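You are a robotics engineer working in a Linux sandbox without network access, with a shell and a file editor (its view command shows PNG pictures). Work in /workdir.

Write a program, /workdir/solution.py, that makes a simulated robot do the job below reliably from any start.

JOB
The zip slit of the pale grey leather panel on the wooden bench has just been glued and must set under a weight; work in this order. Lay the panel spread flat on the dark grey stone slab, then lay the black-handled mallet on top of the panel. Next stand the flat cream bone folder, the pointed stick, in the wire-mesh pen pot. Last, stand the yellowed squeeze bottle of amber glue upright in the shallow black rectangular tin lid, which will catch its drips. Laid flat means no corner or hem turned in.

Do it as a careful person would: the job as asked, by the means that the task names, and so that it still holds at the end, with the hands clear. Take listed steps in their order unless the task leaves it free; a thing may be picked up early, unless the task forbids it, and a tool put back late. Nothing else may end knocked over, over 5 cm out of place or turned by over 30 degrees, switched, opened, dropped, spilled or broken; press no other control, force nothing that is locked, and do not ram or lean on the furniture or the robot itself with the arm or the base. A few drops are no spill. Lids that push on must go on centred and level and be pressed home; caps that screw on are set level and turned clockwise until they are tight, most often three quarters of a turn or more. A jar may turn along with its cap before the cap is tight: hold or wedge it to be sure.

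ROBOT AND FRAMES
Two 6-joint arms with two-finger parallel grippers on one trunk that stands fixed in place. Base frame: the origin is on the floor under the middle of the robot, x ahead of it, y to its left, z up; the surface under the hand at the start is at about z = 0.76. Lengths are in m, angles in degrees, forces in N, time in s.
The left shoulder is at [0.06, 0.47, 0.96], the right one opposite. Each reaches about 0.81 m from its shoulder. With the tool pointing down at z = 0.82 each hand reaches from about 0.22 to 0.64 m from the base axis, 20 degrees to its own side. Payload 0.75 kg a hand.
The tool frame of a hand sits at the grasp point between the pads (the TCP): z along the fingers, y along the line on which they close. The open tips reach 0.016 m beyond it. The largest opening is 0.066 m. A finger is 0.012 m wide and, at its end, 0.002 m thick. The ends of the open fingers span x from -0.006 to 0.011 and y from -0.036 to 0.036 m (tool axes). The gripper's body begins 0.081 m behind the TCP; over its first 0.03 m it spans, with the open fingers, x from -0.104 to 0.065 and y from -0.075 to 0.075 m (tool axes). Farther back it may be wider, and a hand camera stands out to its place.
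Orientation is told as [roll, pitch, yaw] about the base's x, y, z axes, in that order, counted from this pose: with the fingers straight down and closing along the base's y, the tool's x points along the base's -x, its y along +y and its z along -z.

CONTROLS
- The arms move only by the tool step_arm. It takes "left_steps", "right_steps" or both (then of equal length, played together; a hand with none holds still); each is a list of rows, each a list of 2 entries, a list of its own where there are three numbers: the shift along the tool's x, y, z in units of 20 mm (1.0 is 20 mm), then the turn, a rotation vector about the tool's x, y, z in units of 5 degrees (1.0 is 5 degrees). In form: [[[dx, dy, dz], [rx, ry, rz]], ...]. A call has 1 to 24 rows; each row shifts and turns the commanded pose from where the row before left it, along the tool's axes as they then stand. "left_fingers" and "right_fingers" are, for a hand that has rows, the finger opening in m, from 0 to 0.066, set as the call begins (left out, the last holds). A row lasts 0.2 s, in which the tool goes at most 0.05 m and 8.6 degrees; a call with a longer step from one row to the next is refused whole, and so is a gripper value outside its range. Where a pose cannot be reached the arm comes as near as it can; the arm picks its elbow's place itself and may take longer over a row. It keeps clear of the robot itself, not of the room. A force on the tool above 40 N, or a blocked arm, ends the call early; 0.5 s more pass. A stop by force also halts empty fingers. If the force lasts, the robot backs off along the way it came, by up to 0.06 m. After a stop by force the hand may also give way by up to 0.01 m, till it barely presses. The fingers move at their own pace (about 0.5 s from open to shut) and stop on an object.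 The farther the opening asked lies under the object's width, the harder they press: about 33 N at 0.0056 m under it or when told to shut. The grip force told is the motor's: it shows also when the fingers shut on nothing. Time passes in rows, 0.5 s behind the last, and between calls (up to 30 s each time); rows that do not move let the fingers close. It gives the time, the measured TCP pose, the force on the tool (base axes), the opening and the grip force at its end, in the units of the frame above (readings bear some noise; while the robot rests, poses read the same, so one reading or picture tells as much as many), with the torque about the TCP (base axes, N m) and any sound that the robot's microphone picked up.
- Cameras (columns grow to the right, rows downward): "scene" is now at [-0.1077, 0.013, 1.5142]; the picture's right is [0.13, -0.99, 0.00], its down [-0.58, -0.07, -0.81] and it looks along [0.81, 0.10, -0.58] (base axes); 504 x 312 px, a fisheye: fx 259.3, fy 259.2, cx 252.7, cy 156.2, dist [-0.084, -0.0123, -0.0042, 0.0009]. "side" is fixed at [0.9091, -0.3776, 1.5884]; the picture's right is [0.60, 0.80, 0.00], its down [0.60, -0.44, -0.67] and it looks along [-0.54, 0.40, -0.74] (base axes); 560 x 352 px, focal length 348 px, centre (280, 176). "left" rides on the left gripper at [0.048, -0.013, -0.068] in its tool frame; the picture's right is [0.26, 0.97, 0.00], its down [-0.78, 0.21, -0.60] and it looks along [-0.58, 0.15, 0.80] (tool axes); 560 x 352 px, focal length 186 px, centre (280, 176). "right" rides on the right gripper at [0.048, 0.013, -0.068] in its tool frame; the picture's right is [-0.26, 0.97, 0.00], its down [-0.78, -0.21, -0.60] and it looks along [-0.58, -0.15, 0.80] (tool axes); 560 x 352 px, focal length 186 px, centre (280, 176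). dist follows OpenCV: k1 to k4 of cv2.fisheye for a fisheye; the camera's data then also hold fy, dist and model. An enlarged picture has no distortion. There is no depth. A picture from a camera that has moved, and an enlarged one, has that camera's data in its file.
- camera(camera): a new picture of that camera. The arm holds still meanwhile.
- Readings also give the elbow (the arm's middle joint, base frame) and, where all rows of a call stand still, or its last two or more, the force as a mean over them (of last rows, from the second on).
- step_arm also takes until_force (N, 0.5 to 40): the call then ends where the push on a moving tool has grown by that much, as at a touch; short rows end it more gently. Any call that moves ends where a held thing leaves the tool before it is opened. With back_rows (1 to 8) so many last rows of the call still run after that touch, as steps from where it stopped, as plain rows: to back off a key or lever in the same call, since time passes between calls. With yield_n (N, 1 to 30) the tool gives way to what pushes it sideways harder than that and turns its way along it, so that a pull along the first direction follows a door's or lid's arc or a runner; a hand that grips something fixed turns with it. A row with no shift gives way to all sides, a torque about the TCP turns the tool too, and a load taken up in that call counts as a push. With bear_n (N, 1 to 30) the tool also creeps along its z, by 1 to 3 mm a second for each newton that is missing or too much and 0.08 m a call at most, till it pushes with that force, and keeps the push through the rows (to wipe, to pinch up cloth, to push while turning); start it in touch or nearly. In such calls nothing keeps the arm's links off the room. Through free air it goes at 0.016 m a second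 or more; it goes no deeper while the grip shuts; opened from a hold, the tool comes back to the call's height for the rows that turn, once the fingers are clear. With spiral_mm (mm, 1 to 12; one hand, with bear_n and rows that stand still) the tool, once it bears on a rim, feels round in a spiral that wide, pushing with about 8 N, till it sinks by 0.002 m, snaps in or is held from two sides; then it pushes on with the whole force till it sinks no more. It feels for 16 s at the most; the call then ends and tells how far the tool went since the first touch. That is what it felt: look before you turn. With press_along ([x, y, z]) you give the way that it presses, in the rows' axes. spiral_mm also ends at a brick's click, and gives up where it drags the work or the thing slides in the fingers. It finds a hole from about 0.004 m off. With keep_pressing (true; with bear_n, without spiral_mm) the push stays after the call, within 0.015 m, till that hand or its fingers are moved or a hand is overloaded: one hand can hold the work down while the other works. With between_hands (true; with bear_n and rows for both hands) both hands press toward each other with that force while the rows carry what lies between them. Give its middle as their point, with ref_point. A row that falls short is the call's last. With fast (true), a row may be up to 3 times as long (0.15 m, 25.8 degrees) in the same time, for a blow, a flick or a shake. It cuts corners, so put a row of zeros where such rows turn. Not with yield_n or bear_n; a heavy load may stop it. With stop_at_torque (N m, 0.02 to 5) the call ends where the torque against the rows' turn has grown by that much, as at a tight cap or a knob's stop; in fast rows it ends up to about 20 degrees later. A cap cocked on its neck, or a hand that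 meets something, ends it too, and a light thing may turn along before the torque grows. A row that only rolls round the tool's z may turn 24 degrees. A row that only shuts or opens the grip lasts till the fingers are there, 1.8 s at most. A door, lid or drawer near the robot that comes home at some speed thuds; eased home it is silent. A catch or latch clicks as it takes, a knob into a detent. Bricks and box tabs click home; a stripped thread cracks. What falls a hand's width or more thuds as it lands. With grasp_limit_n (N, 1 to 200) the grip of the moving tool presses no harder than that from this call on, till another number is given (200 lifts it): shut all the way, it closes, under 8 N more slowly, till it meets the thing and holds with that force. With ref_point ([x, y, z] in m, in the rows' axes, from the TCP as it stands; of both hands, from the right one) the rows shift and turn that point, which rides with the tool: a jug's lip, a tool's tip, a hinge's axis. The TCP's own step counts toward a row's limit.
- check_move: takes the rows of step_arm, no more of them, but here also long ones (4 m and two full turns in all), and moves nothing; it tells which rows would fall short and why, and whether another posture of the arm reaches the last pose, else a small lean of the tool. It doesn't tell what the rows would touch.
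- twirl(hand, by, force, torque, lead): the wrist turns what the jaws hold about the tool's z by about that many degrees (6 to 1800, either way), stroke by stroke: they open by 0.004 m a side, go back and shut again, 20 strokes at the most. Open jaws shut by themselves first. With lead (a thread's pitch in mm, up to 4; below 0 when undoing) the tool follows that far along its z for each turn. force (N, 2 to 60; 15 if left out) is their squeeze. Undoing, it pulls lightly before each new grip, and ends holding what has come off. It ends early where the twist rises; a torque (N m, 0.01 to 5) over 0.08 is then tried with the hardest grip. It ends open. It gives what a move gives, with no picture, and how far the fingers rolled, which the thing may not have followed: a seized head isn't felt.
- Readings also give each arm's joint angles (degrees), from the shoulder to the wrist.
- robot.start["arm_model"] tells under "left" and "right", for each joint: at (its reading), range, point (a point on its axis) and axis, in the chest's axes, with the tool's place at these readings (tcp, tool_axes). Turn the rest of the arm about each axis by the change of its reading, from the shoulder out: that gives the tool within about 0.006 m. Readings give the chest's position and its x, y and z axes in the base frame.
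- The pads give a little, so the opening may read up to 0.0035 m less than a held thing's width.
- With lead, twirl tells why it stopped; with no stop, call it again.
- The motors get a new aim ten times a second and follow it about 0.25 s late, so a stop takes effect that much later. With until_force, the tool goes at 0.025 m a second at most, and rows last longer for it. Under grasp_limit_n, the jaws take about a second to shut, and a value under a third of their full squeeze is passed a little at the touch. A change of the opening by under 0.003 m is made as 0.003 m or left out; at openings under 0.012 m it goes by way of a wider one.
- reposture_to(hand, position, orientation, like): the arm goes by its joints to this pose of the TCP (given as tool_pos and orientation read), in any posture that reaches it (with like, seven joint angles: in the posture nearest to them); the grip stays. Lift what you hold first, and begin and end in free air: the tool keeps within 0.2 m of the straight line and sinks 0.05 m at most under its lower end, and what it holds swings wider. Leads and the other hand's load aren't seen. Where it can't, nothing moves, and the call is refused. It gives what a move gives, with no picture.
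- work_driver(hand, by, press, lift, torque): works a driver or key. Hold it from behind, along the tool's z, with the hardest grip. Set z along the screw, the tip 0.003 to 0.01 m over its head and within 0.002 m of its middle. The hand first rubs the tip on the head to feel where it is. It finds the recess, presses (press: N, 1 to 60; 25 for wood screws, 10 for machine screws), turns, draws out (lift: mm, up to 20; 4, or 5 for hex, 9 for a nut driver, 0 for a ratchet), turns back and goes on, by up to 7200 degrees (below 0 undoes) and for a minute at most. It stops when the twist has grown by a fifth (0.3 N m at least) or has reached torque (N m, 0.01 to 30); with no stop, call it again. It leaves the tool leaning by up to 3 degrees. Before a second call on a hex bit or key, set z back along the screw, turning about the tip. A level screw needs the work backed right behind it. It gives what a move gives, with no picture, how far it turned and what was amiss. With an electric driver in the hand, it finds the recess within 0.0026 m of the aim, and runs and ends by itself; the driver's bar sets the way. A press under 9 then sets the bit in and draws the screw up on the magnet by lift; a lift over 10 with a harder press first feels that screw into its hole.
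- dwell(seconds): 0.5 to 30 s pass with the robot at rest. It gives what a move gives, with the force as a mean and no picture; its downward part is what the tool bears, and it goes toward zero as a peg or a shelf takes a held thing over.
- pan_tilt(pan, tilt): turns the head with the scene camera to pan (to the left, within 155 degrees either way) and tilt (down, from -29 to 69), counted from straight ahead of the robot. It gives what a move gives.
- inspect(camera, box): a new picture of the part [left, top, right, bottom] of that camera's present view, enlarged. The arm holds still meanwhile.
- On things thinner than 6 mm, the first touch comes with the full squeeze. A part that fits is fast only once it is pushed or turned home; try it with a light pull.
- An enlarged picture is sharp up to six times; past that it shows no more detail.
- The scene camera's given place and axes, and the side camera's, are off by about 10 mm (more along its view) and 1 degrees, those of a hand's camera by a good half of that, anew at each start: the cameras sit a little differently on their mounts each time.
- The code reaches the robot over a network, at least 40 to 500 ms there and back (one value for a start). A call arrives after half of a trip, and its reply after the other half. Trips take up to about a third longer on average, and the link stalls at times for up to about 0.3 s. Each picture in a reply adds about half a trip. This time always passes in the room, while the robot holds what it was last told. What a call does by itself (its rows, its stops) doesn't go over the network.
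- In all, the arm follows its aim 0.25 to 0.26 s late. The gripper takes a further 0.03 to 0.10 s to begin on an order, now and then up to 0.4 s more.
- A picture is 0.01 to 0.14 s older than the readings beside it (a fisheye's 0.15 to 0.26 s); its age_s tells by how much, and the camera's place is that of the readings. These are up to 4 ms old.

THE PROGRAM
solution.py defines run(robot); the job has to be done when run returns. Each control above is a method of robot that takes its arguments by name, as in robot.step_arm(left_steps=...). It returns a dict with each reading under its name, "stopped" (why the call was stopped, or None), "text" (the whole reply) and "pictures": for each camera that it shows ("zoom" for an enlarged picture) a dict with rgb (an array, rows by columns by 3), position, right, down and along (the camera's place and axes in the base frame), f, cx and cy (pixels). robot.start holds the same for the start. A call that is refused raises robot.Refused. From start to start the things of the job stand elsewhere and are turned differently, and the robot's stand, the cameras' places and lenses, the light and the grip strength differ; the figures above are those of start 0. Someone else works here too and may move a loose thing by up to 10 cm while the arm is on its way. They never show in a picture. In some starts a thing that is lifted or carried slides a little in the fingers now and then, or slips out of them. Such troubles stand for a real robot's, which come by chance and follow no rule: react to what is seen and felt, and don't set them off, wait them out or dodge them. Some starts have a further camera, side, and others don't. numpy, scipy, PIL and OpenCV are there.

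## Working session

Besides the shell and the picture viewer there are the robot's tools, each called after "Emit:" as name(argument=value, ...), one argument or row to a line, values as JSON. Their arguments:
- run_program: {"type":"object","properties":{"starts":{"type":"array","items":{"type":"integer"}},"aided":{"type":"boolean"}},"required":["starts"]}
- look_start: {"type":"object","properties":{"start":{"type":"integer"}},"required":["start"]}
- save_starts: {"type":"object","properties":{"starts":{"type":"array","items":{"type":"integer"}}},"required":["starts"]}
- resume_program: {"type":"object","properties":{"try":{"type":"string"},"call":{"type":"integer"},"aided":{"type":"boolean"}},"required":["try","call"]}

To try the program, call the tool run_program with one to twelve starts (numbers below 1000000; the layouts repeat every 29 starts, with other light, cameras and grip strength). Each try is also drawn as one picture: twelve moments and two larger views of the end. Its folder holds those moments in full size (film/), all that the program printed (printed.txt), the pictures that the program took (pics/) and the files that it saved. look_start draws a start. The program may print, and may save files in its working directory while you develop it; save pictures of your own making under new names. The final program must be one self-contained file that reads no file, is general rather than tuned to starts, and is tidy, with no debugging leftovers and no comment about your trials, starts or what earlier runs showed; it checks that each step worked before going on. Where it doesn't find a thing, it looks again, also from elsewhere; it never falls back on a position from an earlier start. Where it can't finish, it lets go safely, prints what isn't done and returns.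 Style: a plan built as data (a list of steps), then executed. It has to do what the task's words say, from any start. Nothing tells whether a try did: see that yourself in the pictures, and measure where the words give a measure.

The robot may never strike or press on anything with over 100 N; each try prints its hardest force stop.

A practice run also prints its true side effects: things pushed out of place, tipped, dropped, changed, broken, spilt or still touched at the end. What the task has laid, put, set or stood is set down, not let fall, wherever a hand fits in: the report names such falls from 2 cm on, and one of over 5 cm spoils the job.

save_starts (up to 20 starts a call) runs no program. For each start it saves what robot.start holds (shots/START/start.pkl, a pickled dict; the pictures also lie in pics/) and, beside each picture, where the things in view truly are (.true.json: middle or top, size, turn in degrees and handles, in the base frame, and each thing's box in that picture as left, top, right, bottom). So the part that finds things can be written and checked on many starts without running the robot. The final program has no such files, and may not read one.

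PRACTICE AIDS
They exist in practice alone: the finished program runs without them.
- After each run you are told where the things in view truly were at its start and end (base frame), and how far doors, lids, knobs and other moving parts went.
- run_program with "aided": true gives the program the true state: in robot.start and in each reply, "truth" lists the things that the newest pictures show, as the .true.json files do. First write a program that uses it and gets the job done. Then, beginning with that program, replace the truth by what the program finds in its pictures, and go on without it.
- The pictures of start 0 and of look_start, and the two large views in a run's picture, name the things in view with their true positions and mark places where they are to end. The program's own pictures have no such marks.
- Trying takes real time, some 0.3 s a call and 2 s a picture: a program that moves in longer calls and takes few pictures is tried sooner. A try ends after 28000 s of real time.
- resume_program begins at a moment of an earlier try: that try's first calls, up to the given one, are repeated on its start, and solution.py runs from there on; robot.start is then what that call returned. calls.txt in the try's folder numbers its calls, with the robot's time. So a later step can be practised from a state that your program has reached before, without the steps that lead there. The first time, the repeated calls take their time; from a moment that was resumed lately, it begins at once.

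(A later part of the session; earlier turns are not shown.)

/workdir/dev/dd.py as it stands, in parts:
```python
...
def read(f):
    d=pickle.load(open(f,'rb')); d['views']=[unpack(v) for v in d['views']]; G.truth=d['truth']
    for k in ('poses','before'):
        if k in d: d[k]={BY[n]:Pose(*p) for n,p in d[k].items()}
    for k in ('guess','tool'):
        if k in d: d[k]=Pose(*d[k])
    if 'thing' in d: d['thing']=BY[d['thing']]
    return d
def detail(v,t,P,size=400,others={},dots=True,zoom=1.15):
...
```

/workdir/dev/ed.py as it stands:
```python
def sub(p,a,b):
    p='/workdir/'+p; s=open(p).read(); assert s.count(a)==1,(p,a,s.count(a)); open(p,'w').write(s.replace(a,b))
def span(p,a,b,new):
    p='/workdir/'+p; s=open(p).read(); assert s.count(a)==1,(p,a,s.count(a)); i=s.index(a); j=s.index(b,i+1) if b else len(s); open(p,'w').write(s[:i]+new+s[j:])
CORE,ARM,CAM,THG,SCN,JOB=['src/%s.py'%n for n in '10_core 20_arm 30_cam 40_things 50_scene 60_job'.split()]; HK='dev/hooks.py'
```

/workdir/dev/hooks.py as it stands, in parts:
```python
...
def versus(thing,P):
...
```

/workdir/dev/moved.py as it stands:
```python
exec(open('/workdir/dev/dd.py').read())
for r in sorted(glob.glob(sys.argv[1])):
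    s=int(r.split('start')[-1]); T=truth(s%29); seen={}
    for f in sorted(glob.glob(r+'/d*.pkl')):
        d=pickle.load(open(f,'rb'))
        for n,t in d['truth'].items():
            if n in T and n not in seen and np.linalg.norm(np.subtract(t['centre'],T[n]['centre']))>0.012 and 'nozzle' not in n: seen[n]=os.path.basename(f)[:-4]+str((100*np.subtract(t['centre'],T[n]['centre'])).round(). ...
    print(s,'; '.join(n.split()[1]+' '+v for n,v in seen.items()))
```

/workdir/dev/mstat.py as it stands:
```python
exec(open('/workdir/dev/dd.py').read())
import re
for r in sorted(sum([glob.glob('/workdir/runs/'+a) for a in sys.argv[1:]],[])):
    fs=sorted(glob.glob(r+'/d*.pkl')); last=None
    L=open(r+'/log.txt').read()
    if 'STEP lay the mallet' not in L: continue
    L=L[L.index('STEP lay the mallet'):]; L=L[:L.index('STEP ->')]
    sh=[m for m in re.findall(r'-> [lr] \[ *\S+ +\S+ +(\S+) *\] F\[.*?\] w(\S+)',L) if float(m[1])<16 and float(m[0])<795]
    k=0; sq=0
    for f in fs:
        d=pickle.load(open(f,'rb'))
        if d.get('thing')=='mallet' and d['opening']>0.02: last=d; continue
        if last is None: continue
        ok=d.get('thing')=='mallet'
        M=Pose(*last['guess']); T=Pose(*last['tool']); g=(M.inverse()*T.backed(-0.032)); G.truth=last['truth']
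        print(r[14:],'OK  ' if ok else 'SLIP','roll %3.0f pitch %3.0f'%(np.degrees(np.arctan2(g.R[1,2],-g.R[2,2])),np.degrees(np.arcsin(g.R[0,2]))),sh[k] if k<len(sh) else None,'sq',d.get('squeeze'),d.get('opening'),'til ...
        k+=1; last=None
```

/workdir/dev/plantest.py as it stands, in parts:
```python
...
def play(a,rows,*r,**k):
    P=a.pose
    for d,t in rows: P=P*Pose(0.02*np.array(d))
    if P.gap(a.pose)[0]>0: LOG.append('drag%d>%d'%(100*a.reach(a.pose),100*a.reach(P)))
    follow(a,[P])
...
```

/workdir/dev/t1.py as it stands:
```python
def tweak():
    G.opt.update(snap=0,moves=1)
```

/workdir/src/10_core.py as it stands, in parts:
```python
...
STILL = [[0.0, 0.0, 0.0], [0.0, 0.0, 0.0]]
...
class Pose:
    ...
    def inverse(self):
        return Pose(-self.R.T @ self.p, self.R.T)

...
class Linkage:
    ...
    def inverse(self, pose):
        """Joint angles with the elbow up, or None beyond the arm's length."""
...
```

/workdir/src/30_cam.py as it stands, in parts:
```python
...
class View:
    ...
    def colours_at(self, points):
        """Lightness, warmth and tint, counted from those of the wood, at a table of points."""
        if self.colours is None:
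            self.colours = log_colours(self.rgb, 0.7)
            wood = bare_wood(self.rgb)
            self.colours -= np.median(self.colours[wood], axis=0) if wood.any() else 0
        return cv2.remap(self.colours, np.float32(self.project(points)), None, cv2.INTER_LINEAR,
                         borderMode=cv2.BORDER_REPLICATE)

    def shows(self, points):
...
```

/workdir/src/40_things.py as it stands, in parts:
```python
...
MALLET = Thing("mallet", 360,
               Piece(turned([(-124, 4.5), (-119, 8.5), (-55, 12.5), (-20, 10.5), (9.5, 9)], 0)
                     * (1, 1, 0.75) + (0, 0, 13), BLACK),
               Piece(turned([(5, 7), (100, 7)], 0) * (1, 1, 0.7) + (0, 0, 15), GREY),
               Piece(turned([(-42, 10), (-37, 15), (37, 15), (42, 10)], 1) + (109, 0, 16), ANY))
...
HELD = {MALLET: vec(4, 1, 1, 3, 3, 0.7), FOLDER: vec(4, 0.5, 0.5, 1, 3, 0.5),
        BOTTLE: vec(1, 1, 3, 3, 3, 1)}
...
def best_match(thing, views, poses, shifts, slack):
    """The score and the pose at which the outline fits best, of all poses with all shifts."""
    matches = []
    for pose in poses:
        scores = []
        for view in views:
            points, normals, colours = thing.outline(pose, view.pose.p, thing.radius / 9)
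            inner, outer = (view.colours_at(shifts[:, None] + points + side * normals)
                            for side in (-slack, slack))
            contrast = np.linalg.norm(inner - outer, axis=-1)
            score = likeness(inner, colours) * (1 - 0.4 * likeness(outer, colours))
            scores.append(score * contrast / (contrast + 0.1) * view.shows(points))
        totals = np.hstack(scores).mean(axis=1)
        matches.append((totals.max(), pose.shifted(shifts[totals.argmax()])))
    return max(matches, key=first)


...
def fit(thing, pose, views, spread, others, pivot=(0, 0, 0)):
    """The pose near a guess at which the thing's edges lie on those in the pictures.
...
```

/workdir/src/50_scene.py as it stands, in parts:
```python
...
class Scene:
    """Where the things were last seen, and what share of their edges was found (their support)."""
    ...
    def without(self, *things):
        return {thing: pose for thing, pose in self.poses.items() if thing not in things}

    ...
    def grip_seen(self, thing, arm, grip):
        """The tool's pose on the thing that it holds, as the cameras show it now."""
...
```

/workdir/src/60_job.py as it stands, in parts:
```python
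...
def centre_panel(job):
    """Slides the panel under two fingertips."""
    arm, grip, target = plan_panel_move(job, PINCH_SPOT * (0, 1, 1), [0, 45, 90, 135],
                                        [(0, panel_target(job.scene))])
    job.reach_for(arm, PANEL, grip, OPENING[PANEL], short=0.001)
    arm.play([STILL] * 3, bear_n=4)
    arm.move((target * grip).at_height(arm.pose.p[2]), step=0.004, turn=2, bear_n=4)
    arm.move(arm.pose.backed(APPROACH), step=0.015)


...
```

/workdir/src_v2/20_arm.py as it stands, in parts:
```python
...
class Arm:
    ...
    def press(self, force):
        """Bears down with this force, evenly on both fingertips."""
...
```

```bash
cd /workdir && python - <<'E'
exec(open('dev/ed.py').read())
sub(JOB,"    arm.play([STILL] * 3, bear_n=4)\n","    arm.press(12)\n")
sub(CAM,"""            self.colours -= np.median(self.colours[wood], axis=0) if wood.any() else 0
""","""            self.colours -= np.median(self.colours[wood], axis=0) if wood.any() else 0
        if not points.size:
            return np.zeros(points.shape)
""")
sub(THG,"        scores = []\n","        scores = [np.zeros((len(shifts), 1))]\n")
sub('dev/mstat.py',"L=L[:L.index('STEP ->')]","L=L[:L.find('STEP ->')]")
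E
cat > /tmp/a.py <<'E'
exec(open('/workdir/dev/dd.py').read())
f=sorted(glob.glob('/workdir/runs/031_start6/d*.pkl'))[-1]; d=read(f); print(f)
class A: pose=d['tool']
sc=Scene(None,None); sc.poses=d['poses']; sc.views_of=lambda *a:d['views']
grip=d['guess'].inverse()*d['tool']
print(fit(MALLET,d['guess'],d['views'],HELD[MALLET],sc.without(MALLET))[1])
g=sc.grip_seen(MALLET,A,grip); print(versus(MALLET,d['guess']),versus(MALLET,d['tool']*g.inverse()))
cv2.imwrite('/workdir/dev/v.png',np.hstack([detail(v,MALLET,d['tool']*g.inverse()) for v in d['views']]))
E
python /tmp/a.py; sed -n 1,38p src/40_things.py
```

```text
/workdir/runs/031_start6/d017_mallet.pkl
0.7320574162679426
err [-4.6  2.1 -2.9] -0.0 tilt 0/2 err [-4.8  3.8 -1.3] -0.4 tilt 3/2


# ---------------------------------------------------------------- shapes of the things

# Ranges of lightness, warmth and green tint, as logarithms counted from those of the wood
ANY = ((-9, 9), (-9, 9), (-9, 9))
GREY = ((-1.3, 0.05), (-0.7, -0.35), (-0.2, 0.0))
PALE = ((-0.05, 0.5), (-0.8, -0.5), (-0.2, 0.0))
BLACK = ((-3, -0.45), (-0.8, -0.25), (-0.25, 0.03))
CREAM = ((-0.6, 0.5), (-0.48, -0.22), (-0.15, 0.02))
YELLOWED = ((-0.6, 0.3), (-0.48, -0.08), (-0.12, 0.1))
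AMBER = ((-1.6, -0.6), (-0.05, 0.8), (-0.08, 0.1))


def likeness(colours, ranges):
    """1 for colours within the ranges, falling to 0 outside them."""
    ranges = np.asarray(ranges, np.float32)
    beyond = np.maximum(ranges[..., 0] - colours, colours - ranges[..., 1])
    return np.clip(1 - (beyond / np.float32([0.3, 0.15, 0.08])).max(axis=-1), 0, 1)


def rounded(half_x, half_y, radius):
    """Corners of a rectangle with rounded corners."""
    angles = np.radians(np.arange(7.5, 360, 15))
    ring = np.column_stack([np.cos(angles), np.sin(angles)])
    return np.sign(ring) * (half_x - radius, half_y - radius) + radius * ring


def prism(outline, low, high):
    return np.array([(x, y, z) for x, y in outline for z in (low, high)])


def turned(profile, axis=2):
    """Corners of a round body; the profile lists places along its axis with their radii."""
    corners = [(x, y, place) for place, r in profile for x, y in rounded(r, r, r)]
    return np.roll(corners, axis + 1, axis=1)
```

View /workdir/dev/v.png

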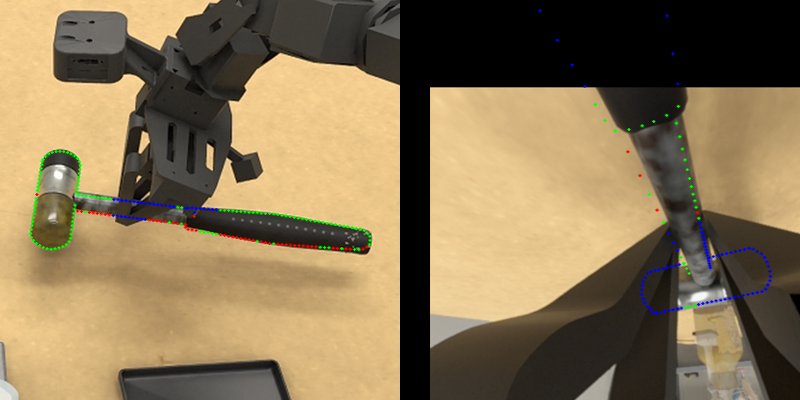

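```bash
cd /workdir && python - <<'E'
exec(open('dev/ed.py').read())
sub(THG,"        scores = [np.zeros((len(shifts), 1))]\n","        scores = []\n")
E
cat src/*.py dev/hooks.py dev/t1.py > solution.py; python -c "import solution"
```

```text
(no output)
```

Emit:
run_program(
  starts=[6,16,18,19,20,22,23,24,26,28],
  aided=true,
)

```text
start 6: the program ran to its end; ended at 234 s after 243 calls; force stops 0; side effects: none; picture: runs/033_start6/film.png
truly, at the start (base frame, m): bag panel in work middle [0.28, -0.217, 0.761], its own corners [[0.191, -0.134, 0.761], [0.222, -0.323, 0.762], [0.353, -0.302, 0.761], [0.322, -0.113, 0.761]], 100% lying open; granite slab top [0.35, 0.03, 0.789], turned -90.0 degrees; two-faced mallet middle [0.557, -0.223, 0.772], turned -10.0 degrees; blunt bone folder middle [0.242, 0.221, 0.763], turned -126.0 degrees; pen pot top [0.409, 0.304, 0.764], turned 48.0 degrees; used glue bottle middle [0.611, 0.035, 0.819], turned -136.0 degrees; ink pad lid top [0.404, -0.212, 0.764], turned 94.0 degrees; pen pot middle [0.409, 0.304, 0.809], turned 48.0 degrees; granite slab middle [0.35, 0.03, 0.775], turned -90.0 degrees; nozzle cap of the used glue bottle middle [0.611, 0.035, 0.898], turned -136.0 degrees; lift-off lid of the ink pad middle [0.404, -0.212, 0.765], turned 94.0 degrees; pad of work tickets middle [0.63, 0.285, 0.763], turned -84.0 degrees; pencil middle [0.58, 0.46, 0.764], turned -80.0 degrees; rubber stamp middle [0.67, 0.46, 0.799], turned -85.0 degrees
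truly, at the end (base frame, m): bag panel in work middle [0.356, 0.023, 0.791], its own corners [[0.284, 0.12, 0.791], [0.28, -0.071, 0.791], [0.413, -0.073, 0.791], [0.415, 0.118, 0.791]], 100% lying open; granite slab top [0.35, 0.03, 0.789], turned -90.0 degrees; two-faced mallet middle [0.324, -0.012, 0.803], turned -30.0 degrees; blunt bone folder middle [0.433, 0.31, 0.836], turned -167.0 degrees; pen pot top [0.409, 0.304, 0.764], turned 48.0 degrees; used glue bottle middle [0.404, -0.214, 0.823], turned -155.0 degrees; ink pad lid top [0.404, -0.212, 0.764], turned 94.0 degrees; glue brush middle [0.335, -0.676, 0.765], turned -87.0 degrees; pen pot middle [0.409, 0.304, 0.809], turned 48.0 degrees; lid of the glue pot middle [0.36, -0.75, 0.818], turned -90.0 degrees; nozzle cap of the used glue bottle middle [0.404, -0.214, 0.901], turned -155.0 degrees; glue pot middle [0.36, -0.75, 0.791], turned -90.0 degrees; nozzle cap of the new glue bottle middle [0.5, -0.75, 0.898], turned -70.0 degrees; new glue bottle middle [0.5, -0.75, 0.819], turned -70.0 degrees; steel star stamp middle [0.33, -0.819, 0.767], turned -90.0 degrees; pencil middle [0.58, 0.46, 0.764], turned -80.0 degrees
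The job is done.

start 16: the program ran to its end; ended at 232 s after 177 calls; force stops 0; side effects: none; picture: runs/033_start16/film.png
truly, at the start (base frame, m): bag panel in work middle [0.28, -0.317, 0.761], its own corners [[0.191, -0.234, 0.761], [0.222, -0.423, 0.762], [0.353, -0.402, 0.761], [0.322, -0.213, 0.761]], 100% lying open; granite slab top [0.318, -0.079, 0.789], turned 180.0 degrees; two-faced mallet middle [0.591, -0.186, 0.772], turned 130.0 degrees; blunt bone folder middle [0.28, 0.096, 0.763], turned 30.0 degrees; pen pot top [0.41, 0.23, 0.764], turned 178.0 degrees; used glue bottle middle [0.476, 0.086, 0.819], turned 109.0 degrees; ink pad lid top [0.415, -0.33, 0.764], turned -90.0 degrees; nozzle cap of the used glue bottle middle [0.476, 0.086, 0.898], turned 109.0 degrees; granite slab middle [0.318, -0.079, 0.775], turned 180.0 degrees; lift-off lid of the ink pad middle [0.415, -0.33, 0.765], turned -90.0 degrees; pen pot middle [0.41, 0.23, 0.809], turned 178.0 degrees
truly, at the end (base frame, m): bag panel in work middle [0.326, -0.074, 0.791], its own corners [[0.26, 0.026, 0.791], [0.246, -0.165, 0.791], [0.378, -0.173, 0.791], [0.388, 0.018, 0.791]], 100% lying open; granite slab top [0.318, -0.079, 0.789], turned 180.0 degrees; two-faced mallet middle [0.292, -0.035, 0.803], turned -144.0 degrees; blunt bone folder middle [0.338, 0.076, 0.763], turned 27.0 degrees; pen pot top [0.41, 0.23, 0.764], turned 178.0 degrees; used glue bottle middle [0.476, 0.086, 0.819], turned 109.0 degrees; ink pad lid top [0.415, -0.33, 0.764], turned -90.0 degrees; lift-off lid of the ink pad middle [0.415, -0.33, 0.765], turned -90.0 degrees; glue brush middle [0.335, -0.776, 0.765], turned -87.0 degrees; pen pot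 middle [0.41, 0.23, 0.809], turned 178.0 degrees; lid of the glue pot middle [0.36, -0.85, 0.818], turned -90.0 degrees
While trying to stand the bone folder in the pen pot: the folder is out of reach.
While trying to stand the bone folder in the pen pot: the folder is out of reach.
While trying to stand the bone folder in the pen pot: the folder is out of reach.
While trying to stand the bone folder in the pen pot: the folder is out of reach.
While trying to stand the bone folder in the pen pot: the folder is out of reach.
While trying to stand the bone folder in the pen pot: the folder is out of reach.
While trying to stand the bone folder in the pen pot: the folder is out of reach.
While trying to stand the bone folder in the pen pot: the folder is out of reach.
Not done: stand the bone folder in the pen pot; stand the glue bottle in the tin lid.

start 18: the program ran to its end; ended at 381 s after 317 calls; force stops 0; side effects: none; picture: runs/033_start18/film.png
truly, at the start (base frame, m): bag panel in work middle [0.33, -0.267, 0.761], its own corners [[0.241, -0.184, 0.761], [0.272, -0.373, 0.762], [0.403, -0.352, 0.761], [0.372, -0.163, 0.761]], 100% lying open; granite slab top [0.361, 0.001, 0.789], turned 13.0 degrees; two-faced mallet middle [0.675, -0.25, 0.772], turned 82.0 degrees; blunt bone folder middle [0.336, 0.291, 0.763], turned 174.0 degrees; pen pot top [0.559, 0.216, 0.764], turned 54.0 degrees; used glue bottle middle [0.581, 0.069, 0.819], turned 66.0 degrees; ink pad lid top [0.465, -0.28, 0.764], turned -90.0 degrees; granite slab middle [0.361, 0.001, 0.775], turned 13.0 degrees; nozzle cap of the used glue bottle middle [0.581, 0.069, 0.898], turned 66.0 degrees; lift-off lid of the ink pad middle [0.465, -0.28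, 0.765], turned -90.0 degrees; pen pot middle [0.559, 0.216, 0.809], turned 54.0 degrees; pad of work tickets middle [0.68, 0.235, 0.763], turned -84.0 degrees
truly, at the end (base frame, m): bag panel in work middle [0.372, 0.002, 0.791], its own corners [[0.28, 0.079, 0.791], [0.323, -0.108, 0.792], [0.451, -0.077, 0.791], [0.404, 0.109, 0.791]], 100% lying open; granite slab top [0.361, 0.001, 0.789], turned 13.0 degrees; two-faced mallet middle [0.338, 0.036, 0.803], turned -147.0 degrees; blunt bone folder middle [0.584, 0.231, 0.837], turned -141.0 degrees; pen pot top [0.562, 0.217, 0.764], turned 53.0 degrees; used glue bottle middle [0.466, -0.284, 0.823], turned -28.0 degrees; ink pad lid top [0.465, -0.28, 0.764], turned -90.0 degrees; nozzle cap of the used glue bottle middle [0.466, -0.284, 0.901], turned -28.0 degrees; glue brush middle [0.385, -0.726, 0.765], turned -87.0 degrees; lid of the glue pot middle [0.41, -0.8, 0.818], turned -90.0 degrees; lift-off lid of the ink pad middle [0.465, -0.28, 0.765], turned -90.0 degrees; glue pot middle [0.41, -0.8, 0.791], turned -90.0 degrees
While trying to stand the bone folder in the pen pot: stopped in row 4 (left hand): the held thing left the tool.
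While trying to stand the bone folder in the pen pot: stopped in row 5 (left hand): the held thing left the tool.
The job is done.

start 19: the program ran to its end; ended at 283 s after 215 calls; force stops 0; side effects: none; picture: runs/033_start19/film.png
truly, at the start (base frame, m): bag panel in work middle [0.33, -0.317, 0.761], its own corners [[0.241, -0.234, 0.761], [0.272, -0.423, 0.762], [0.403, -0.402, 0.761], [0.372, -0.213, 0.761]], 100% lying open; granite slab top [0.324, -0.1, 0.789], turned 3.0 degrees; two-faced mallet middle [0.75, -0.316, 0.772], turned 70.0 degrees; blunt bone folder middle [0.425, 0.185, 0.763], turned 176.0 degrees; pen pot top [0.441, 0.085, 0.764], turned 113.0 degrees; used glue bottle middle [0.606, -0.036, 0.819], turned -171.0 degrees; ink pad lid top [0.448, -0.32, 0.764], turned 87.0 degrees; pen pot middle [0.441, 0.085, 0.809], turned 113.0 degrees; granite slab middle [0.324, -0.1, 0.775], turned 3.0 degrees; nozzle cap of the used glue bottle middle [0.606, -0.036, 0.898], turned -171.0 degrees; lift-off lid of the ink pad middle [0.448, -0.32, 0.765], turned 87.0 degrees; pad of work tickets middle [0.68, 0.185, 0.763], turned -84.0 degrees
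truly, at the end (base frame, m): bag panel in work middle [0.331, -0.096, 0.791], its own corners [[0.256, -0.001, 0.795], [0.258, -0.193, 0.791], [0.39, -0.191, 0.791], [0.387, 0.001, 0.792]], 100% lying open; granite slab top [0.324, -0.1, 0.789], turned 3.0 degrees; two-faced mallet middle [0.321, -0.144, 0.803], turned 2.0 degrees; blunt bone folder middle [0.463, 0.097, 0.837], turned -150.0 degrees; pen pot top [0.441, 0.085, 0.764], turned 113.0 degrees; used glue bottle middle [0.45, -0.322, 0.823], turned 115.0 degrees; ink pad lid top [0.448, -0.32, 0.764], turned 87.0 degrees; nozzle cap of the used glue bottle middle [0.45, -0.322, 0.901], turned 115.0 degrees; lift-off lid of the ink pad middle [0.448, -0.32, 0.765], turned 87.0 degrees; glue brush middle [0.385, -0.776, 0.765], turned -87.0 degrees; lid of the glue pot middle [0.41, -0.85, 0.818], turned -90.0 degrees
The job is done.

start 20: the program ran to its end; ended at 208 s after 211 calls; force stops 0; side effects: none; picture: runs/033_start20/film.png
truly, at the start (base frame, m): bag panel in work middle [0.33, -0.317, 0.761], its own corners [[0.241, -0.234, 0.761], [0.272, -0.423, 0.762], [0.403, -0.402, 0.761], [0.372, -0.213, 0.761]], 100% lying open; granite slab top [0.339, -0.082, 0.789], turned -171.0 degrees; two-faced mallet middle [0.588, -0.421, 0.772], turned -4.0 degrees; blunt bone folder middle [0.377, 0.2, 0.763], turned -92.0 degrees; pen pot top [0.465, 0.116, 0.764], turned -102.0 degrees; used glue bottle middle [0.578, 0.022, 0.819], turned 142.0 degrees; ink pad lid top [0.465, -0.33, 0.764], turned -90.0 degrees; pen pot middle [0.465, 0.116, 0.809], turned -102.0 degrees; nozzle cap of the used glue bottle middle [0.578, 0.022, 0.898], turned 142.0 degrees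; granite slab middle [0.339, -0.082, 0.775], turned -171.0 degrees; lift-off lid of the ink pad middle [0.465, -0.33, 0.765], turned -90.0 degrees; pad of work tickets middle [0.68, 0.185, 0.763], turned -84.0 degrees
truly, at the end (base frame, m): bag panel in work middle [0.344, -0.078, 0.791], its own corners [[0.265, 0.013, 0.792], [0.276, -0.178, 0.791], [0.408, -0.17, 0.791], [0.395, 0.021, 0.791]], 100% lying open; granite slab top [0.339, -0.082, 0.789], turned -171.0 degrees; two-faced mallet middle [0.316, -0.12, 0.803], turned -26.0 degrees; blunt bone folder middle [0.488, 0.108, 0.836], turned 160.0 degrees; pen pot top [0.465, 0.116, 0.764], turned -102.0 degrees; used glue bottle middle [0.474, -0.329, 0.823], turned 39.0 degrees; ink pad lid top [0.468, -0.33, 0.764], turned -90.0 degrees; nozzle cap of the used glue bottle middle [0.474, -0.329, 0.901], turned 39.0 degrees; lift-off lid of the ink pad middle [0.468, -0.33, 0.765], turned -90.0 degrees; glue brush middle [0.385, -0.776, 0.765], turned -87.0 degrees
The job is done.

start 22: the program ran to its end; ended at 274 s after 284 calls; force stops 0; side effects: none; picture: runs/033_start22/film.png
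truly, at the start (base frame, m): bag panel in work middle [0.33, -0.267, 0.761], its own corners [[0.241, -0.184, 0.761], [0.272, -0.373, 0.762], [0.403, -0.352, 0.761], [0.372, -0.163, 0.761]], 100% lying open; granite slab top [0.372, -0.023, 0.789], turned -160.0 degrees; two-faced mallet middle [0.63, -0.11, 0.772], turned 144.0 degrees; blunt bone folder middle [0.315, 0.235, 0.763], turned 116.0 degrees; pen pot top [0.42, 0.235, 0.764], turned 101.0 degrees; used glue bottle middle [0.522, 0.227, 0.819], turned 170.0 degrees; ink pad lid top [0.535, -0.373, 0.764], turned -108.0 degrees; pen pot middle [0.42, 0.235, 0.809], turned 101.0 degrees; nozzle cap of the used glue bottle middle [0.522, 0.227, 0.898], turned 170.0 degrees; granite slab middle [0.372, -0.023, 0.775], turned -160.0 degrees; pad of work tickets middle [0.68, 0.235, 0.763], turned -84.0 degrees
truly, at the end (base frame, m): bag panel in work middle [0.385, -0.019, 0.791], its own corners [[0.284, 0.047, 0.791], [0.349, -0.134, 0.791], [0.473, -0.088, 0.791], [0.405, 0.091, 0.791]], 100% lying open; granite slab top [0.372, -0.023, 0.789], turned -160.0 degrees; two-faced mallet middle [0.346, 0.014, 0.803], turned -139.0 degrees; blunt bone folder middle [0.423, 0.243, 0.827], turned -101.0 degrees; pen pot top [0.42, 0.235, 0.764], turned 101.0 degrees; used glue bottle middle [0.536, -0.375, 0.823], turned 120.0 degrees; ink pad lid top [0.535, -0.373, 0.764], turned -108.0 degrees; nozzle cap of the used glue bottle middle [0.536, -0.375, 0.901], turned 120.0 degrees; glue brush middle [0.385, -0.726, 0.765], turned -87.0 degrees; lid of the glue pot middle [0.41, -0.8, 0.818], turned -90.0 degrees; pen pot middle [0.42, 0.235, 0.809], turned 101.0 degrees; lift-off lid of the ink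 pad middle [0.535, -0.373, 0.765], turned -108.0 degrees; glue pot middle [0.41, -0.8, 0.791], turned -90.0 degrees
The job is done.

start 23: the program ran to its end; ended at 502 s after 402 calls; force stops 0; side effects: none; picture: runs/033_start23/film.png
truly, at the start (base frame, m): bag panel in work middle [0.33, -0.217, 0.761], its own corners [[0.241, -0.134, 0.761], [0.272, -0.323, 0.762], [0.403, -0.302, 0.761], [0.372, -0.113, 0.761]], 100% lying open; granite slab top [0.355, 0.033, 0.789], turned -89.0 degrees; two-faced mallet middle [0.6, -0.112, 0.772], turned 0.0 degrees; blunt bone folder middle [0.375, 0.185, 0.763], turned 170.0 degrees; pen pot top [0.409, 0.299, 0.764], turned -45.0 degrees; used glue bottle middle [0.651, 0.075, 0.819], turned -46.0 degrees; ink pad lid top [0.456, -0.294, 0.764], turned -84.0 degrees; pen pot middle [0.409, 0.299, 0.809], turned -45.0 degrees; granite slab middle [0.355, 0.033, 0.775], turned -89.0 degrees; nozzle cap of the used glue bottle middle [0.651, 0.075, 0.898], turned -46.0 degrees; pad of work tickets middle [0.68, 0.285, 0.763], turned -84.0 degrees; lift-off lid of the ink pad middle [0.456, -0.294, 0.765], turned -84.0 degrees; pencil middle [0.63, 0.46, 0.764], turned -80.0 degrees
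truly, at the end (base frame, m): bag panel in work middle [0.364, 0.023, 0.791], its own corners [[0.293, 0.12, 0.795], [0.287, -0.071, 0.791], [0.42, -0.074, 0.791], [0.423, 0.117, 0.792]], 100% lying open; granite slab top [0.355, 0.033, 0.789], turned -89.0 degrees; two-faced mallet middle [0.348, -0.019, 0.803], turned -10.0 degrees; blunt bone folder middle [0.418, 0.324, 0.837], turned -109.0 degrees; pen pot top [0.409, 0.299, 0.764], turned -45.0 degrees; used glue bottle middle [0.457, -0.293, 0.823], turned -122.0 degrees; ink pad lid top [0.456, -0.294, 0.764], turned -84.0 degrees; nozzle cap of the used glue bottle middle [0.457, -0.293, 0.901], turned -122.0 degrees; glue brush middle [0.385, -0.676, 0.765], turned -87.0 degrees; pen pot middle [0.409, 0.299, 0.809], turned -45.0 degrees; lid of the glue pot middle [0.41, -0.75, 0.818], turned -90.0 degrees; glue pot middle [0.41, -0.75, 0.791], turned -90.0 degrees; lift-off lid of the ink pad middle [0.456, -0.294, 0.765], turned -84.0 degrees; nozzle cap of the new glue bottle middle [0.55, -0.75, 0.898], turned -70.0 degrees; steel star stamp middle [0.38, -0.819, 0.767], turned -90.0 degrees
While trying to lay the mallet on the panel: the panel is no longer where it was.
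While trying to stand the bone folder in the pen pot: the folder is no longer where it was.
The job is done.

start 24: the program ran to its end; ended at 264 s after 244 calls; force stops 0; side effects: none; picture: runs/033_start24/film.png
truly, at the start (base frame, m): bag panel in work middle [0.28, -0.217, 0.761], its own corners [[0.191, -0.134, 0.761], [0.222, -0.323, 0.762], [0.353, -0.302, 0.761], [0.322, -0.113, 0.761]], 100% lying open; granite slab top [0.325, 0.004, 0.789], turned -93.0 degrees; two-faced mallet middle [0.632, -0.148, 0.772], turned 140.0 degrees; blunt bone folder middle [0.273, 0.226, 0.763], turned -106.0 degrees; pen pot top [0.476, 0.3, 0.764], turned 119.0 degrees; used glue bottle middle [0.628, 0.136, 0.819], turned 75.0 degrees; ink pad lid top [0.415, -0.23, 0.764], turned -90.0 degrees; granite slab middle [0.325, 0.004, 0.775], turned -93.0 degrees; pen pot middle [0.476, 0.3, 0.809], turned 119.0 degrees; lift-off lid of the ink pad middle [0.415, -0.23, 0.765], turned -90.0 degrees; nozzle cap of the used glue bottle middle [0.628, 0.136, 0.898], turned 75.0 degrees; pad of work tickets middle [0.63, 0.285, 0.763], turned -84.0 degrees
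truly, at the end (base frame, m): bag panel in work middle [0.335, -0.004, 0.791], its own corners [[0.269, 0.096, 0.791], [0.254, -0.095, 0.791], [0.387, -0.104, 0.791], [0.397, 0.088, 0.791]], 100% lying open; granite slab top [0.325, 0.004, 0.789], turned -93.0 degrees; two-faced mallet middle [0.334, 0.04, 0.803], turned 167.0 degrees; blunt bone folder middle [0.483, 0.294, 0.827], turned 133.0 degrees; pen pot top [0.476, 0.3, 0.764], turned 119.0 degrees; used glue bottle middle [0.417, -0.231, 0.823], turned 16.0 degrees; ink pad lid top [0.415, -0.23, 0.764], turned -90.0 degrees; glue brush middle [0.335, -0.676, 0.765], turned -87.0 degrees; lid of the glue pot middle [0.36, -0.75, 0.818], turned -90.0 degrees; nozzle cap of the used glue bottle middle [0.417, -0.231, 0.901], turned 16.0 degrees; glue pot middle [0.36, -0.75, 0.791], turned -90.0 degrees; nozzle cap of the new glue bottle middle [0.5, -0.75, 0.898], turned -70.0 degrees; pen pot middle [0.476, 0.3, 0.809], turned 119.0 degrees; new glue bottle middle [0.5, -0.75, 0.819], turned -70.0 degrees; lift-off lid of the ink pad middle [0.415, -0.23, 0.765], turned -90.0 degrees; steel star stamp middle [0.33, -0.819, 0.767], turned -90.0 degrees
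The job is done.

start 26: the program ran to its end; ended at 319 s after 290 calls; force stops 0; side effects: none; picture: runs/033_start26/film.png
truly, at the start (base frame, m): bag panel in work middle [0.33, -0.167, 0.761], its own corners [[0.241, -0.084, 0.761], [0.272, -0.273, 0.762], [0.403, -0.252, 0.761], [0.372, -0.063, 0.761]], 100% lying open; granite slab top [0.342, 0.081, 0.789], turned -86.0 degrees; two-faced mallet middle [0.634, -0.018, 0.772], turned 136.0 degrees; blunt bone folder middle [0.372, 0.362, 0.763], turned 59.0 degrees; pen pot top [0.559, 0.299, 0.764], turned -39.0 degrees; used glue bottle middle [0.711, 0.171, 0.819], turned 23.0 degrees; ink pad lid top [0.455, -0.219, 0.764], turned -99.0 degrees; granite slab middle [0.342, 0.081, 0.775], turned -86.0 degrees; pen pot middle [0.559, 0.299, 0.809], turned -39.0 degrees; lift-off lid of the ink pad middle [0.455, -0.219, 0.765], turned -99.0 degrees; nozzle cap of the used glue bottle middle [0.711, 0.171, 0.898], turned 23.0 degrees
truly, at the end (base frame, m): bag panel in work middle [0.35, 0.078, 0.791], its own corners [[0.271, 0.168, 0.791], [0.283, -0.023, 0.791], [0.415, -0.014, 0.791], [0.4, 0.178, 0.791]], 100% lying open; granite slab top [0.342, 0.081, 0.789], turned -86.0 degrees; two-faced mallet middle [0.324, 0.12, 0.803], turned -156.0 degrees; blunt bone folder middle [0.568, 0.293, 0.827], turned 118.0 degrees; pen pot top [0.559, 0.299, 0.764], turned -39.0 degrees; used glue bottle middle [0.454, -0.219, 0.823], turned -4.0 degrees; ink pad lid top [0.455, -0.219, 0.764], turned -99.0 degrees; glue brush middle [0.385, -0.626, 0.765], turned -87.0 degrees; lid of the glue pot middle [0.41, -0.7, 0.818], turned -90.0 degrees; glue pot middle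 [0.41, -0.7, 0.791], turned -90.0 degrees; nozzle cap of the used glue bottle middle [0.454, -0.219, 0.901], turned -4.0 degrees; nozzle cap of the new glue bottle middle [0.55, -0.7, 0.898], turned -70.0 degrees; steel star stamp middle [0.38, -0.769, 0.767], turned -90.0 degrees; new glue bottle middle [0.55, -0.7, 0.819], turned -70.0 degrees
The job is done.

start 28: the program ran to its end; ended at 623 s after 449 calls; force stops 0; side effects: none; picture: runs/033_start28/film.png
truly, at the start (base frame, m): bag panel in work middle [0.28, -0.317, 0.761], its own corners [[0.191, -0.234, 0.761], [0.222, -0.423, 0.762], [0.353, -0.402, 0.761], [0.322, -0.213, 0.761]], 100% lying open; granite slab top [0.325, -0.02, 0.789], turned -89.0 degrees; two-faced mallet middle [0.637, -0.151, 0.772], turned 110.0 degrees; blunt bone folder middle [0.278, 0.215, 0.763], turned -98.0 degrees; pen pot top [0.452, 0.213, 0.764], turned -35.0 degrees; used glue bottle middle [0.622, 0.037, 0.819], turned -167.0 degrees; ink pad lid top [0.415, -0.33, 0.764], turned -90.0 degrees; granite slab middle [0.325, -0.02, 0.775], turned -89.0 degrees; pen pot middle [0.452, 0.213, 0.809], turned -35.0 degrees; lift-off lid of the ink pad middle [0.415, -0.33, 0.765], turned -90.0 degrees; nozzle cap of the used glue bottle middle [0.622, 0.037, 0.898], turned -167.0 degrees; pad of work tickets middle [0.63, 0.185, 0.763], turned -84.0 degrees; pencil middle [0.58, 0.36, 0.764], turned -80.0 degrees
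truly, at the end (base frame, m): bag panel in work middle [0.335, -0.017, 0.791], its own corners [[0.261, 0.078, 0.794], [0.261, -0.113, 0.791], [0.394, -0.112, 0.791], [0.392, 0.079, 0.792]], 100% lying open; granite slab top [0.325, -0.02, 0.789], turned -89.0 degrees; two-faced mallet middle [0.332, -0.064, 0.803], turned 11.0 degrees; blunt bone folder middle [0.459, 0.207, 0.827], turned 124.0 degrees; pen pot top [0.452, 0.213, 0.764], turned -35.0 degrees; used glue bottle middle [0.414, -0.332, 0.823], turned -119.0 degrees; ink pad lid top [0.415, -0.33, 0.764], turned -90.0 degrees; nozzle cap of the used glue bottle middle [0.414, -0.332, 0.901], turned -119.0 degrees; lift-off lid of the ink pad middle [0.415, -0.33, 0.765], turned -90.0 degrees; glue brush middle [0.335, -0.776, 0.765], turned -87.0 degrees; lid of the glue pot middle [0.36, -0.85, 0.818], turned -90.0 degrees; pen pot middle [0.452, 0.213, 0.809], turned -35.0 degrees
truly, parts that move: drying fan vanes turns from 0 (shut) to 180 (open) degrees: 0 at the start, 0 to 0 on the way, 0 at the end; drying fan speed dial turns from 0 (shut) to 120 (open) degrees: 0 at the start, 0 to 0 on the way, 0 at the end
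While trying to bring the panel onto the slab: the slab was not found.
While trying to bring the panel onto the slab: the slab was not found.
While trying to lay the mallet on the panel: stopped in row 12 (right hand): the held thing left the tool.
While trying to lay the mallet on the panel: stopped in row 4 (right hand): the held thing left the tool.
While trying to stand the bone folder in the pen pot: stopped in row 6 (left hand): the held thing left the tool.
The job is done.
```

```bash
cd /workdir; cp runs/033*/*.npy dev/cal/; python dev/moved.py 'runs/033*'; python dev/mstat.py '033*'; echo; grep -n "slab\|survey\|STEP\|!" runs/033_start28/log.txt | cut -c1-150 | head -40
```

```text
16 panel d007_survey[ 4 24  3]; bone d007_survey[ 6 -2  0]; mallet d012_mallet[0 0 2]
18 panel d007_survey[ 3 26  3]; mallet d017_mallet[0 0 3]; bone d031_folder[-1  0  3]; glue d047_bottle[0 0 4]
19 panel d007_survey[ 0 22  3]; mallet d012_mallet[-3 -1  3]; bone d021_folder[0 0 3]; glue d030_bottle[0 0 3]
20 panel d007_survey[ 1 24  3]; mallet d012_mallet[0 0 3]; bone d021_folder[0 0 3]; glue d030_bottle[0 0 3]
22 panel d007_survey[ 4 24  3]; mallet d017_mallet[0 0 3]; bone d026_folder[0 0 3]; glue d035_bottle[0 0 3]
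23 panel d007_survey[ 4 22  3]; mallet d017_mallet[0 0 3]; bone d039_folder[3 4 0]; glue d054_bottle[0 0 3]
24 panel d007_survey[ 5 20  3]; mallet d017_mallet[0 0 3]; bone d026_folder[0 0 3]; glue d035_bottle[0 0 3]
26 panel d007_survey[ 0 25  3]; mallet d017_mallet[-4 -3  4]; bone d026_folder[0 0 3]; glue d035_bottle[0 0 3]
28 panel d007_survey[ 5 30  3]; mallet d019_mallet[0 0 3]; bone d040_folder[0 0 3]; glue d056_bottle[0 0 4]
6 panel d007_survey[ 7 23  3]; mallet d017_mallet[0 0 3]; bone d026_folder[0 0 3]; glue d035_bottle[0 0 3]
033_start16 OK   roll   0 pitch  -0 ('789.5', '13.3') sq 33.4 0.0133 tilt 3
033_start18 OK   roll   0 pitch -20 ('784.4', '13.4') sq 21.7 0.0134 tilt 1
033_start19 OK   roll  -9 pitch -30 ('782.6', '13.5') sq 29.3 0.0135 tilt 1
033_start20 OK   roll  -0 pitch   0 ('785.', '13.6') sq 24.9 0.0136 tilt 2
033_start22 OK   roll   0 pitch -20 ('782.', '13.2') sq 33.1 0.0132 tilt 1
033_start23 OK   roll -40 pitch  11 ('780.5', '13.6') sq 20.9 0.0134 tilt 2
033_start23 OK   roll -41 pitch  10 ('781.9', '13.4') sq 20.9 0.0134 tilt 3
033_start24 OK   roll  -0 pitch -20 ('784.', '13.4') sq 29.4 0.0134 tilt 2
033_start26 OK   roll   0 pitch -40 ('781.8', '13.2') sq 25.2 0.0132 tilt 1
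033_start28 OK   roll  -0 pitch -20 ('785.1', '13.2') sq 33.1 0.0132 tilt 1
033_start28 SLIP roll  -0 pitch   0 ('785.3', '13.2') sq None None tilt 2
033_start28 OK   roll   0 pitch  -0 ('782.4', '13.2') sq 32.6 0.0132 tilt 1
033_start6 OK   roll  -0 pitch  20 ('786.', '13.7') sq 21.1 0.0137 tilt 2

12:44 survey d1 missing [] cpu 8
13:44 STEP bring the panel onto the slab
25:70   fit#12 slab 2 held 0.88 [331. -25. 760.] 0 err [ 6.5 -5.4  0.3] -0.7 tilt 0/0
40:128   fit#13 slab 1  0.63 [332. -25. 760.] 0 err [ 6.5 -5.3  0.3] -0.8 tilt 0/0
43:128   fit#20 slab 1  0.63 [332. -25. 760.] 0 err [ 6.5 -5.3  0.3] -0.8 tilt 0/0
45:128 survey d7 missing ['slab'] cpu 4
64:226   fit#28 slab 1  0.64 [332. -25. 760.] 0 err [ 6.5 -5.3  0.3] -0.8 tilt 0/0
65:226 survey d8 missing ['slab'] cpu 2
84:324   fit#35 slab 1  0.64 [332. -25. 760.] 0 err [ 6.5 -5.3  0.3] -0.8 tilt 0/0
85:324 survey d9 missing [] cpu 2
86:324 STEP -> True
87:324 STEP spread the panel flat on the slab
104:358   fit#46 slab 1  0.81 [332. -25. 760.] 0 err [ 6.5 -5.4  0.3] -0.8 tilt 0/0
105:358 survey d14 missing [] cpu 1
106:358 STEP -> True
107:358 STEP lay the mallet on the panel
126:381   fit#57 slab 1 held 0.84 [332. -25. 760.] 0 err [ 6.5 -5.4  0.3] -0.8 tilt 0/0
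127:381 survey d20 missing [] cpu 1
128:389    ! stopped in row 12 (right hand): the held thing left the tool; the commanded pose is now the measured one
134:393   fit#64 slab 1  0.81 [332. -25. 760.] 0 err [ 6.5 -5.4  0.3] -0.8 tilt 0/0
136:393 survey d21 missing [] cpu 3
149:417    ! stopped in row 4 (right hand): the held thing left the tool; the commanded pose is now the measured one
154:425   fit#75 slab 1  0.82 [332. -25. 760.] 0 err [ 6.5 -5.4  0.3] -0.8 tilt 0/0
156:425 survey d26 missing [] cpu 1
175:448   fit#87 slab 1 held 0.81 [332. -25. 760.] 0 err [ 6.5 -5.4  0.3] -0.8 tilt 0/0
176:448 survey d32 missing [] cpu 1
189:477   fit#95 slab 1  0.80 [332. -25. 760.] 0 err [ 6.5 -5.4  0.3] -0.8 tilt 0/0
191:477 survey d35 missing [] cpu 1
192:477 STEP -> True
193:477 STEP stand the bone folder in the pen pot
212:501   fit#106 slab 1 held 0.80 [332. -25. 760.] 0 err [ 6.5 -5.4  0.3] -0.8 tilt 0/0
213:501 survey d41 missing [] cpu 1
214:508    ! stopped in row 6 (left hand): the held thing left the tool; the commanded pose is now the measured one
220:512   fit#113 slab 1  0.81 [332. -25. 760.] 0 err [ 6.5 -5.4  0.3] -0.8 tilt 0/0
221:512 survey d42 missing [] cpu 1
240:536   fit#124 slab 1 held 0.81 [332. -25. 760.] 0 err [ 6.5 -5.4  0.3] -0.8 tilt 0/0
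241:536 survey d48 missing [] cpu 1
254:565   fit#132 slab 1  0.80 [332. -25. 760.] 0 err [ 6.5 -5.4  0.3] -0.8 tilt 0/0
255:565 survey d51 missing [] cpu 1
256:565 STEP -> True
```

```bash
cd /workdir && awk '/STEP lay the mallet/,/STEP stand the glue/' runs/033_start23/log.txt | grep -v "  mv\|slab\|tin lid\|pen pot 1" | cut -c1-140 | head -60
```

```text
137 STEP lay the mallet on the panel
145   fit#32 mallet 2  0.95 [ 600. -115.  760.] 89 err [-0.1 -2.7  0. ] -0.6 tilt 0/2
148   fit#33 mallet 2  0.95 [ 600. -115.  760.] 90 err [-0.3 -3.2  0. ] -0.4 tilt 0/2
150   fit#34 mallet 2  0.96 [ 600. -115.  760.] 89 err [-0.4 -2.8 -0. ] -0.6 tilt 0/2
152   fit#35 mallet 2  0.96 [ 600. -115.  760.] 90 err [-0.  -2.9 -0. ] -0.4 tilt 0/2
159   fingers r [594.1 -55.8 784.1] F[-19. -16.   8.] w30.1 -> r [594.8 -55.7 783.4] F[-17. -16.   5.] w19.2
162   fingers r [593.5 -56.9 780. ] F[10. 12.  4.] w18.2 -> r [593.7 -57.1 780.5] F[6. 7. 3.] w13.6
165   fit#36 mallet 2 held nan [ 601. -114.  789.] 90 err [-1.4 -3.9 -2.4] -0.2 tilt 0/2
165   HELD mallet before: err [-1.4 -3.9 -2.4] -0.2 tilt 0/2 after: err [-1.4 -3.9 -2.4] -0.2 tilt 0/2 w13.4
165   fit#42 panel 1 held 0.93 [354.  22. 790.] 89 err [-3.7 -1.3  0. ] 0.4 top 0.798 open 1.0 cz [791 791 791 791]
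165 survey d18 missing [] cpu 1
177   fit#43 panel 2 held 0.54 [354.  22. 790.] 89 err [-3.7 -1.3  0. ] 0.4 top 0.798 open 1.0 cz [791 791 791 791]
182   fit#49 panel 1 held 0.93 [354.  22. 790.] 89 err [-3.7 -1.3  0. ] 0.4 top 0.798 open 1.0 cz [791 791 791 791]
182 survey d20 missing [] cpu 1
195   fit#50 panel 2 held 0.57 [354.  22. 790.] 89 err [-3.7 -1.3  0. ] 0.4 top 0.798 open 1.0 cz [791 791 791 791]
200   fit#56 panel 1 held 0.93 [354.  22. 790.] 89 err [-3.7 -1.3  0. ] 0.4 top 0.798 open 1.0 cz [791 791 791 791]
200 survey d22 missing [] cpu 1
212   fit#57 panel 2 held 0.51 [354.  22. 790.] 89 err [-3.7 -1.3  0. ] 0.4 top 0.798 open 1.0 cz [791 791 791 791]
219   fit#58 mallet 2 held nan [ 600. -115.  789.] 89 err [-2.4 -3.3 -1.6] -0.7 tilt 0/2
219   HELD mallet before: err [-2.4 -3.3 -1.6] -0.7 tilt 0/2 after: err [-2.4 -3.3 -1.6] -0.7 tilt 0/2 w13.4
226   fingers r [596.5 -56.4 782.5] F[-7. -7.  3.] w13.4 -> r [596.6 -54.5 783.8] F[-17. -16.   5.] w18.6
229   fingers r [595.4 -56.3 786.5] F[ 17.  17. -10.] w18.6 -> r [595.1 -56.5 787.5] F[ 16.  16. -10.] w29.4
237   fit#63 mallet 1  0.91 [ 604. -114.  760.] 89 err [-0.  -3.4 -0. ] -0.8 tilt 0/2
237   fit#65 panel 1  0.94 [354.  22. 790.] 89 err [-3.7 -1.3  0. ] 0.4 top 0.798 open 1.0 cz [791 791 791 791]
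237 survey d25 missing [] cpu 1
246   fit#66 mallet 2  0.91 [ 604. -114.  760.] 89 err [-0.4 -3.1  0. ] -0.5 tilt 0/2
248   fit#67 mallet 2  0.93 [ 603. -114.  760.] 90 err [-0.6 -3.5  0. ] -0.4 tilt 0/2
250   fit#68 mallet 2  0.96 [ 603. -114.  760.] 89 err [-0.6 -3.1 -0. ] -0.6 tilt 0/2
253   fit#69 mallet 2  0.96 [ 604. -114.  760.] 89 err [-0.4 -3.  -0. ] -0.6 tilt 0/2
259   fingers r [597.5 -55.8 783.9] F[-17. -15.   6.] w29.4 -> r [598.2 -55.4 783.8] F[-18. -16.   5.] w18.7
262   fingers r [598.  -56.  782.7] F[-17. -17.   6.] w18.6 -> r [597.8 -56.3 781.9] F[-17. -17.   6.] w13.4
268   fit#70 mallet 2 held nan [ 600. -142.  790.] 91 err [-2.8 -3.7 -1.6] -1.3 tilt 1/3
268   HELD mallet before: err [-2.8 -3.7 -1.6] -1.3 tilt 1/3 after: err [-2.8 -3.7 -1.6] -1.3 tilt 1/3 w13.4
268   fit#76 panel 1 held 0.93 [354.  22. 790.] 89 err [-3.7 -1.3  0. ] 0.4 top 0.798 open 1.0 cz [791 791 791 791]
268 survey d31 missing [] cpu 1
278   fit#77 panel 2 held 0.54 [354.  22. 790.] 89 err [-3.7 -1.3  0. ] 0.4 top 0.798 open 1.0 cz [791 791 791 791]
284   fit#83 panel 1 held 0.93 [354.  22. 790.] 89 err [-3.7 -1.3  0. ] 0.4 top 0.798 open 1.0 cz [791 791 791 791]
284 survey d33 missing [] cpu 1
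296   fit#84 panel 2 held nan [354.  22. 790.] 89 err [-3.7 -1.3  0. ] 0.4 top 0.798 open 1.0 cz [791 791 791 791]
296   fit#85 mallet 2 held nan [345. -24. 819.] 79 err [-1.5 -2.9 -1.2] -1.2 tilt 1/2
296   HELD mallet before: err [-1.5 -2.9 -1.2] -1.2 tilt 1/2 after: err [-1.5 -2.9 -1.2] -1.2 tilt 1/2 w13.4
304   fingers r [352.8  37.8 812.1] F[ -6. -18.   2.] w13.4 -> r [353.2  40.3 815. ] F[ -5. -16.   4.] w18.7
308   fingers r [349.3  32.1 812. ] F[ 7. 21. -8.] w18.6 -> r [349.1  32.3 816.3] F[ 4.  9. -6.] w30.6
314   fit#90 mallet 1  0.97 [347. -20. 792.] 79 err [-0.6 -1.2  1. ] -0.8 tilt 0/2
314   fit#92 panel 1  0.96 [355.  22. 790.] 88 err [-2.7 -1.5 -0. ] -1.0 top 0.799 open 1.0 cz [795 791 791 792]
314 survey d36 missing [] cpu 1
314 STEP -> True
314 STEP stand the bone folder in the pen pot
322   fit#93 folder 2  0.99 [377. 183. 760.] 170 err [ 2.  -1.9  0.5] -0.5 tilt 0/0
324   fit#94 folder 2  1.00 [376. 183. 760.] 170 err [ 1.1 -1.7  0.5] -0.3 tilt 0/0
326   fit#95 folder 2  0.14 [397. 200. 760.] 174 err [-10.3 -27.9   0.5] 20.3 tilt 0/0
335   fit#101 folder 1  0.02 [379. 194. 760.] 174 err [-27.8 -33.6   0.5] 20.0 tilt 0/0
335   fit#103 folder 1  1.00 [410. 226. 760.] 154 err [ 2.7 -2.1  0.5] 0.0 tilt 0/0
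335 survey d40 missing [] cpu 2
344   fit#104 folder 2  1.00 [409. 226. 760.] 154 err [ 2.5 -2.1  0.5] 0.0 tilt 0/0
349   fit#105 folder 2  1.00 [409. 226. 760.] 154 err [ 1.7 -1.8  0.5] 0.1 tilt 0/0
352   fit#106 folder 2  1.00 [409. 226. 760.] 154 err [ 1.6 -1.6  0.5] 0.3 tilt 0/0
354   fit#107 folder 2  1.00 [408. 226. 760.] 154 err [ 1.5 -1.6  0.5] 0.3 tilt 0/0
361   fingers l [461.8 200.6 777.8] F[ 4. -2.  4.] w33.9 -> l [461.4 200.8 775.9] F[-7.  4.  5.] w17.8
363   fit#108 folder 2 held 1.00 [407. 227. 789.] 154 err [ 1.8 -1.6 -1.7] 0.4 tilt 0/0
```

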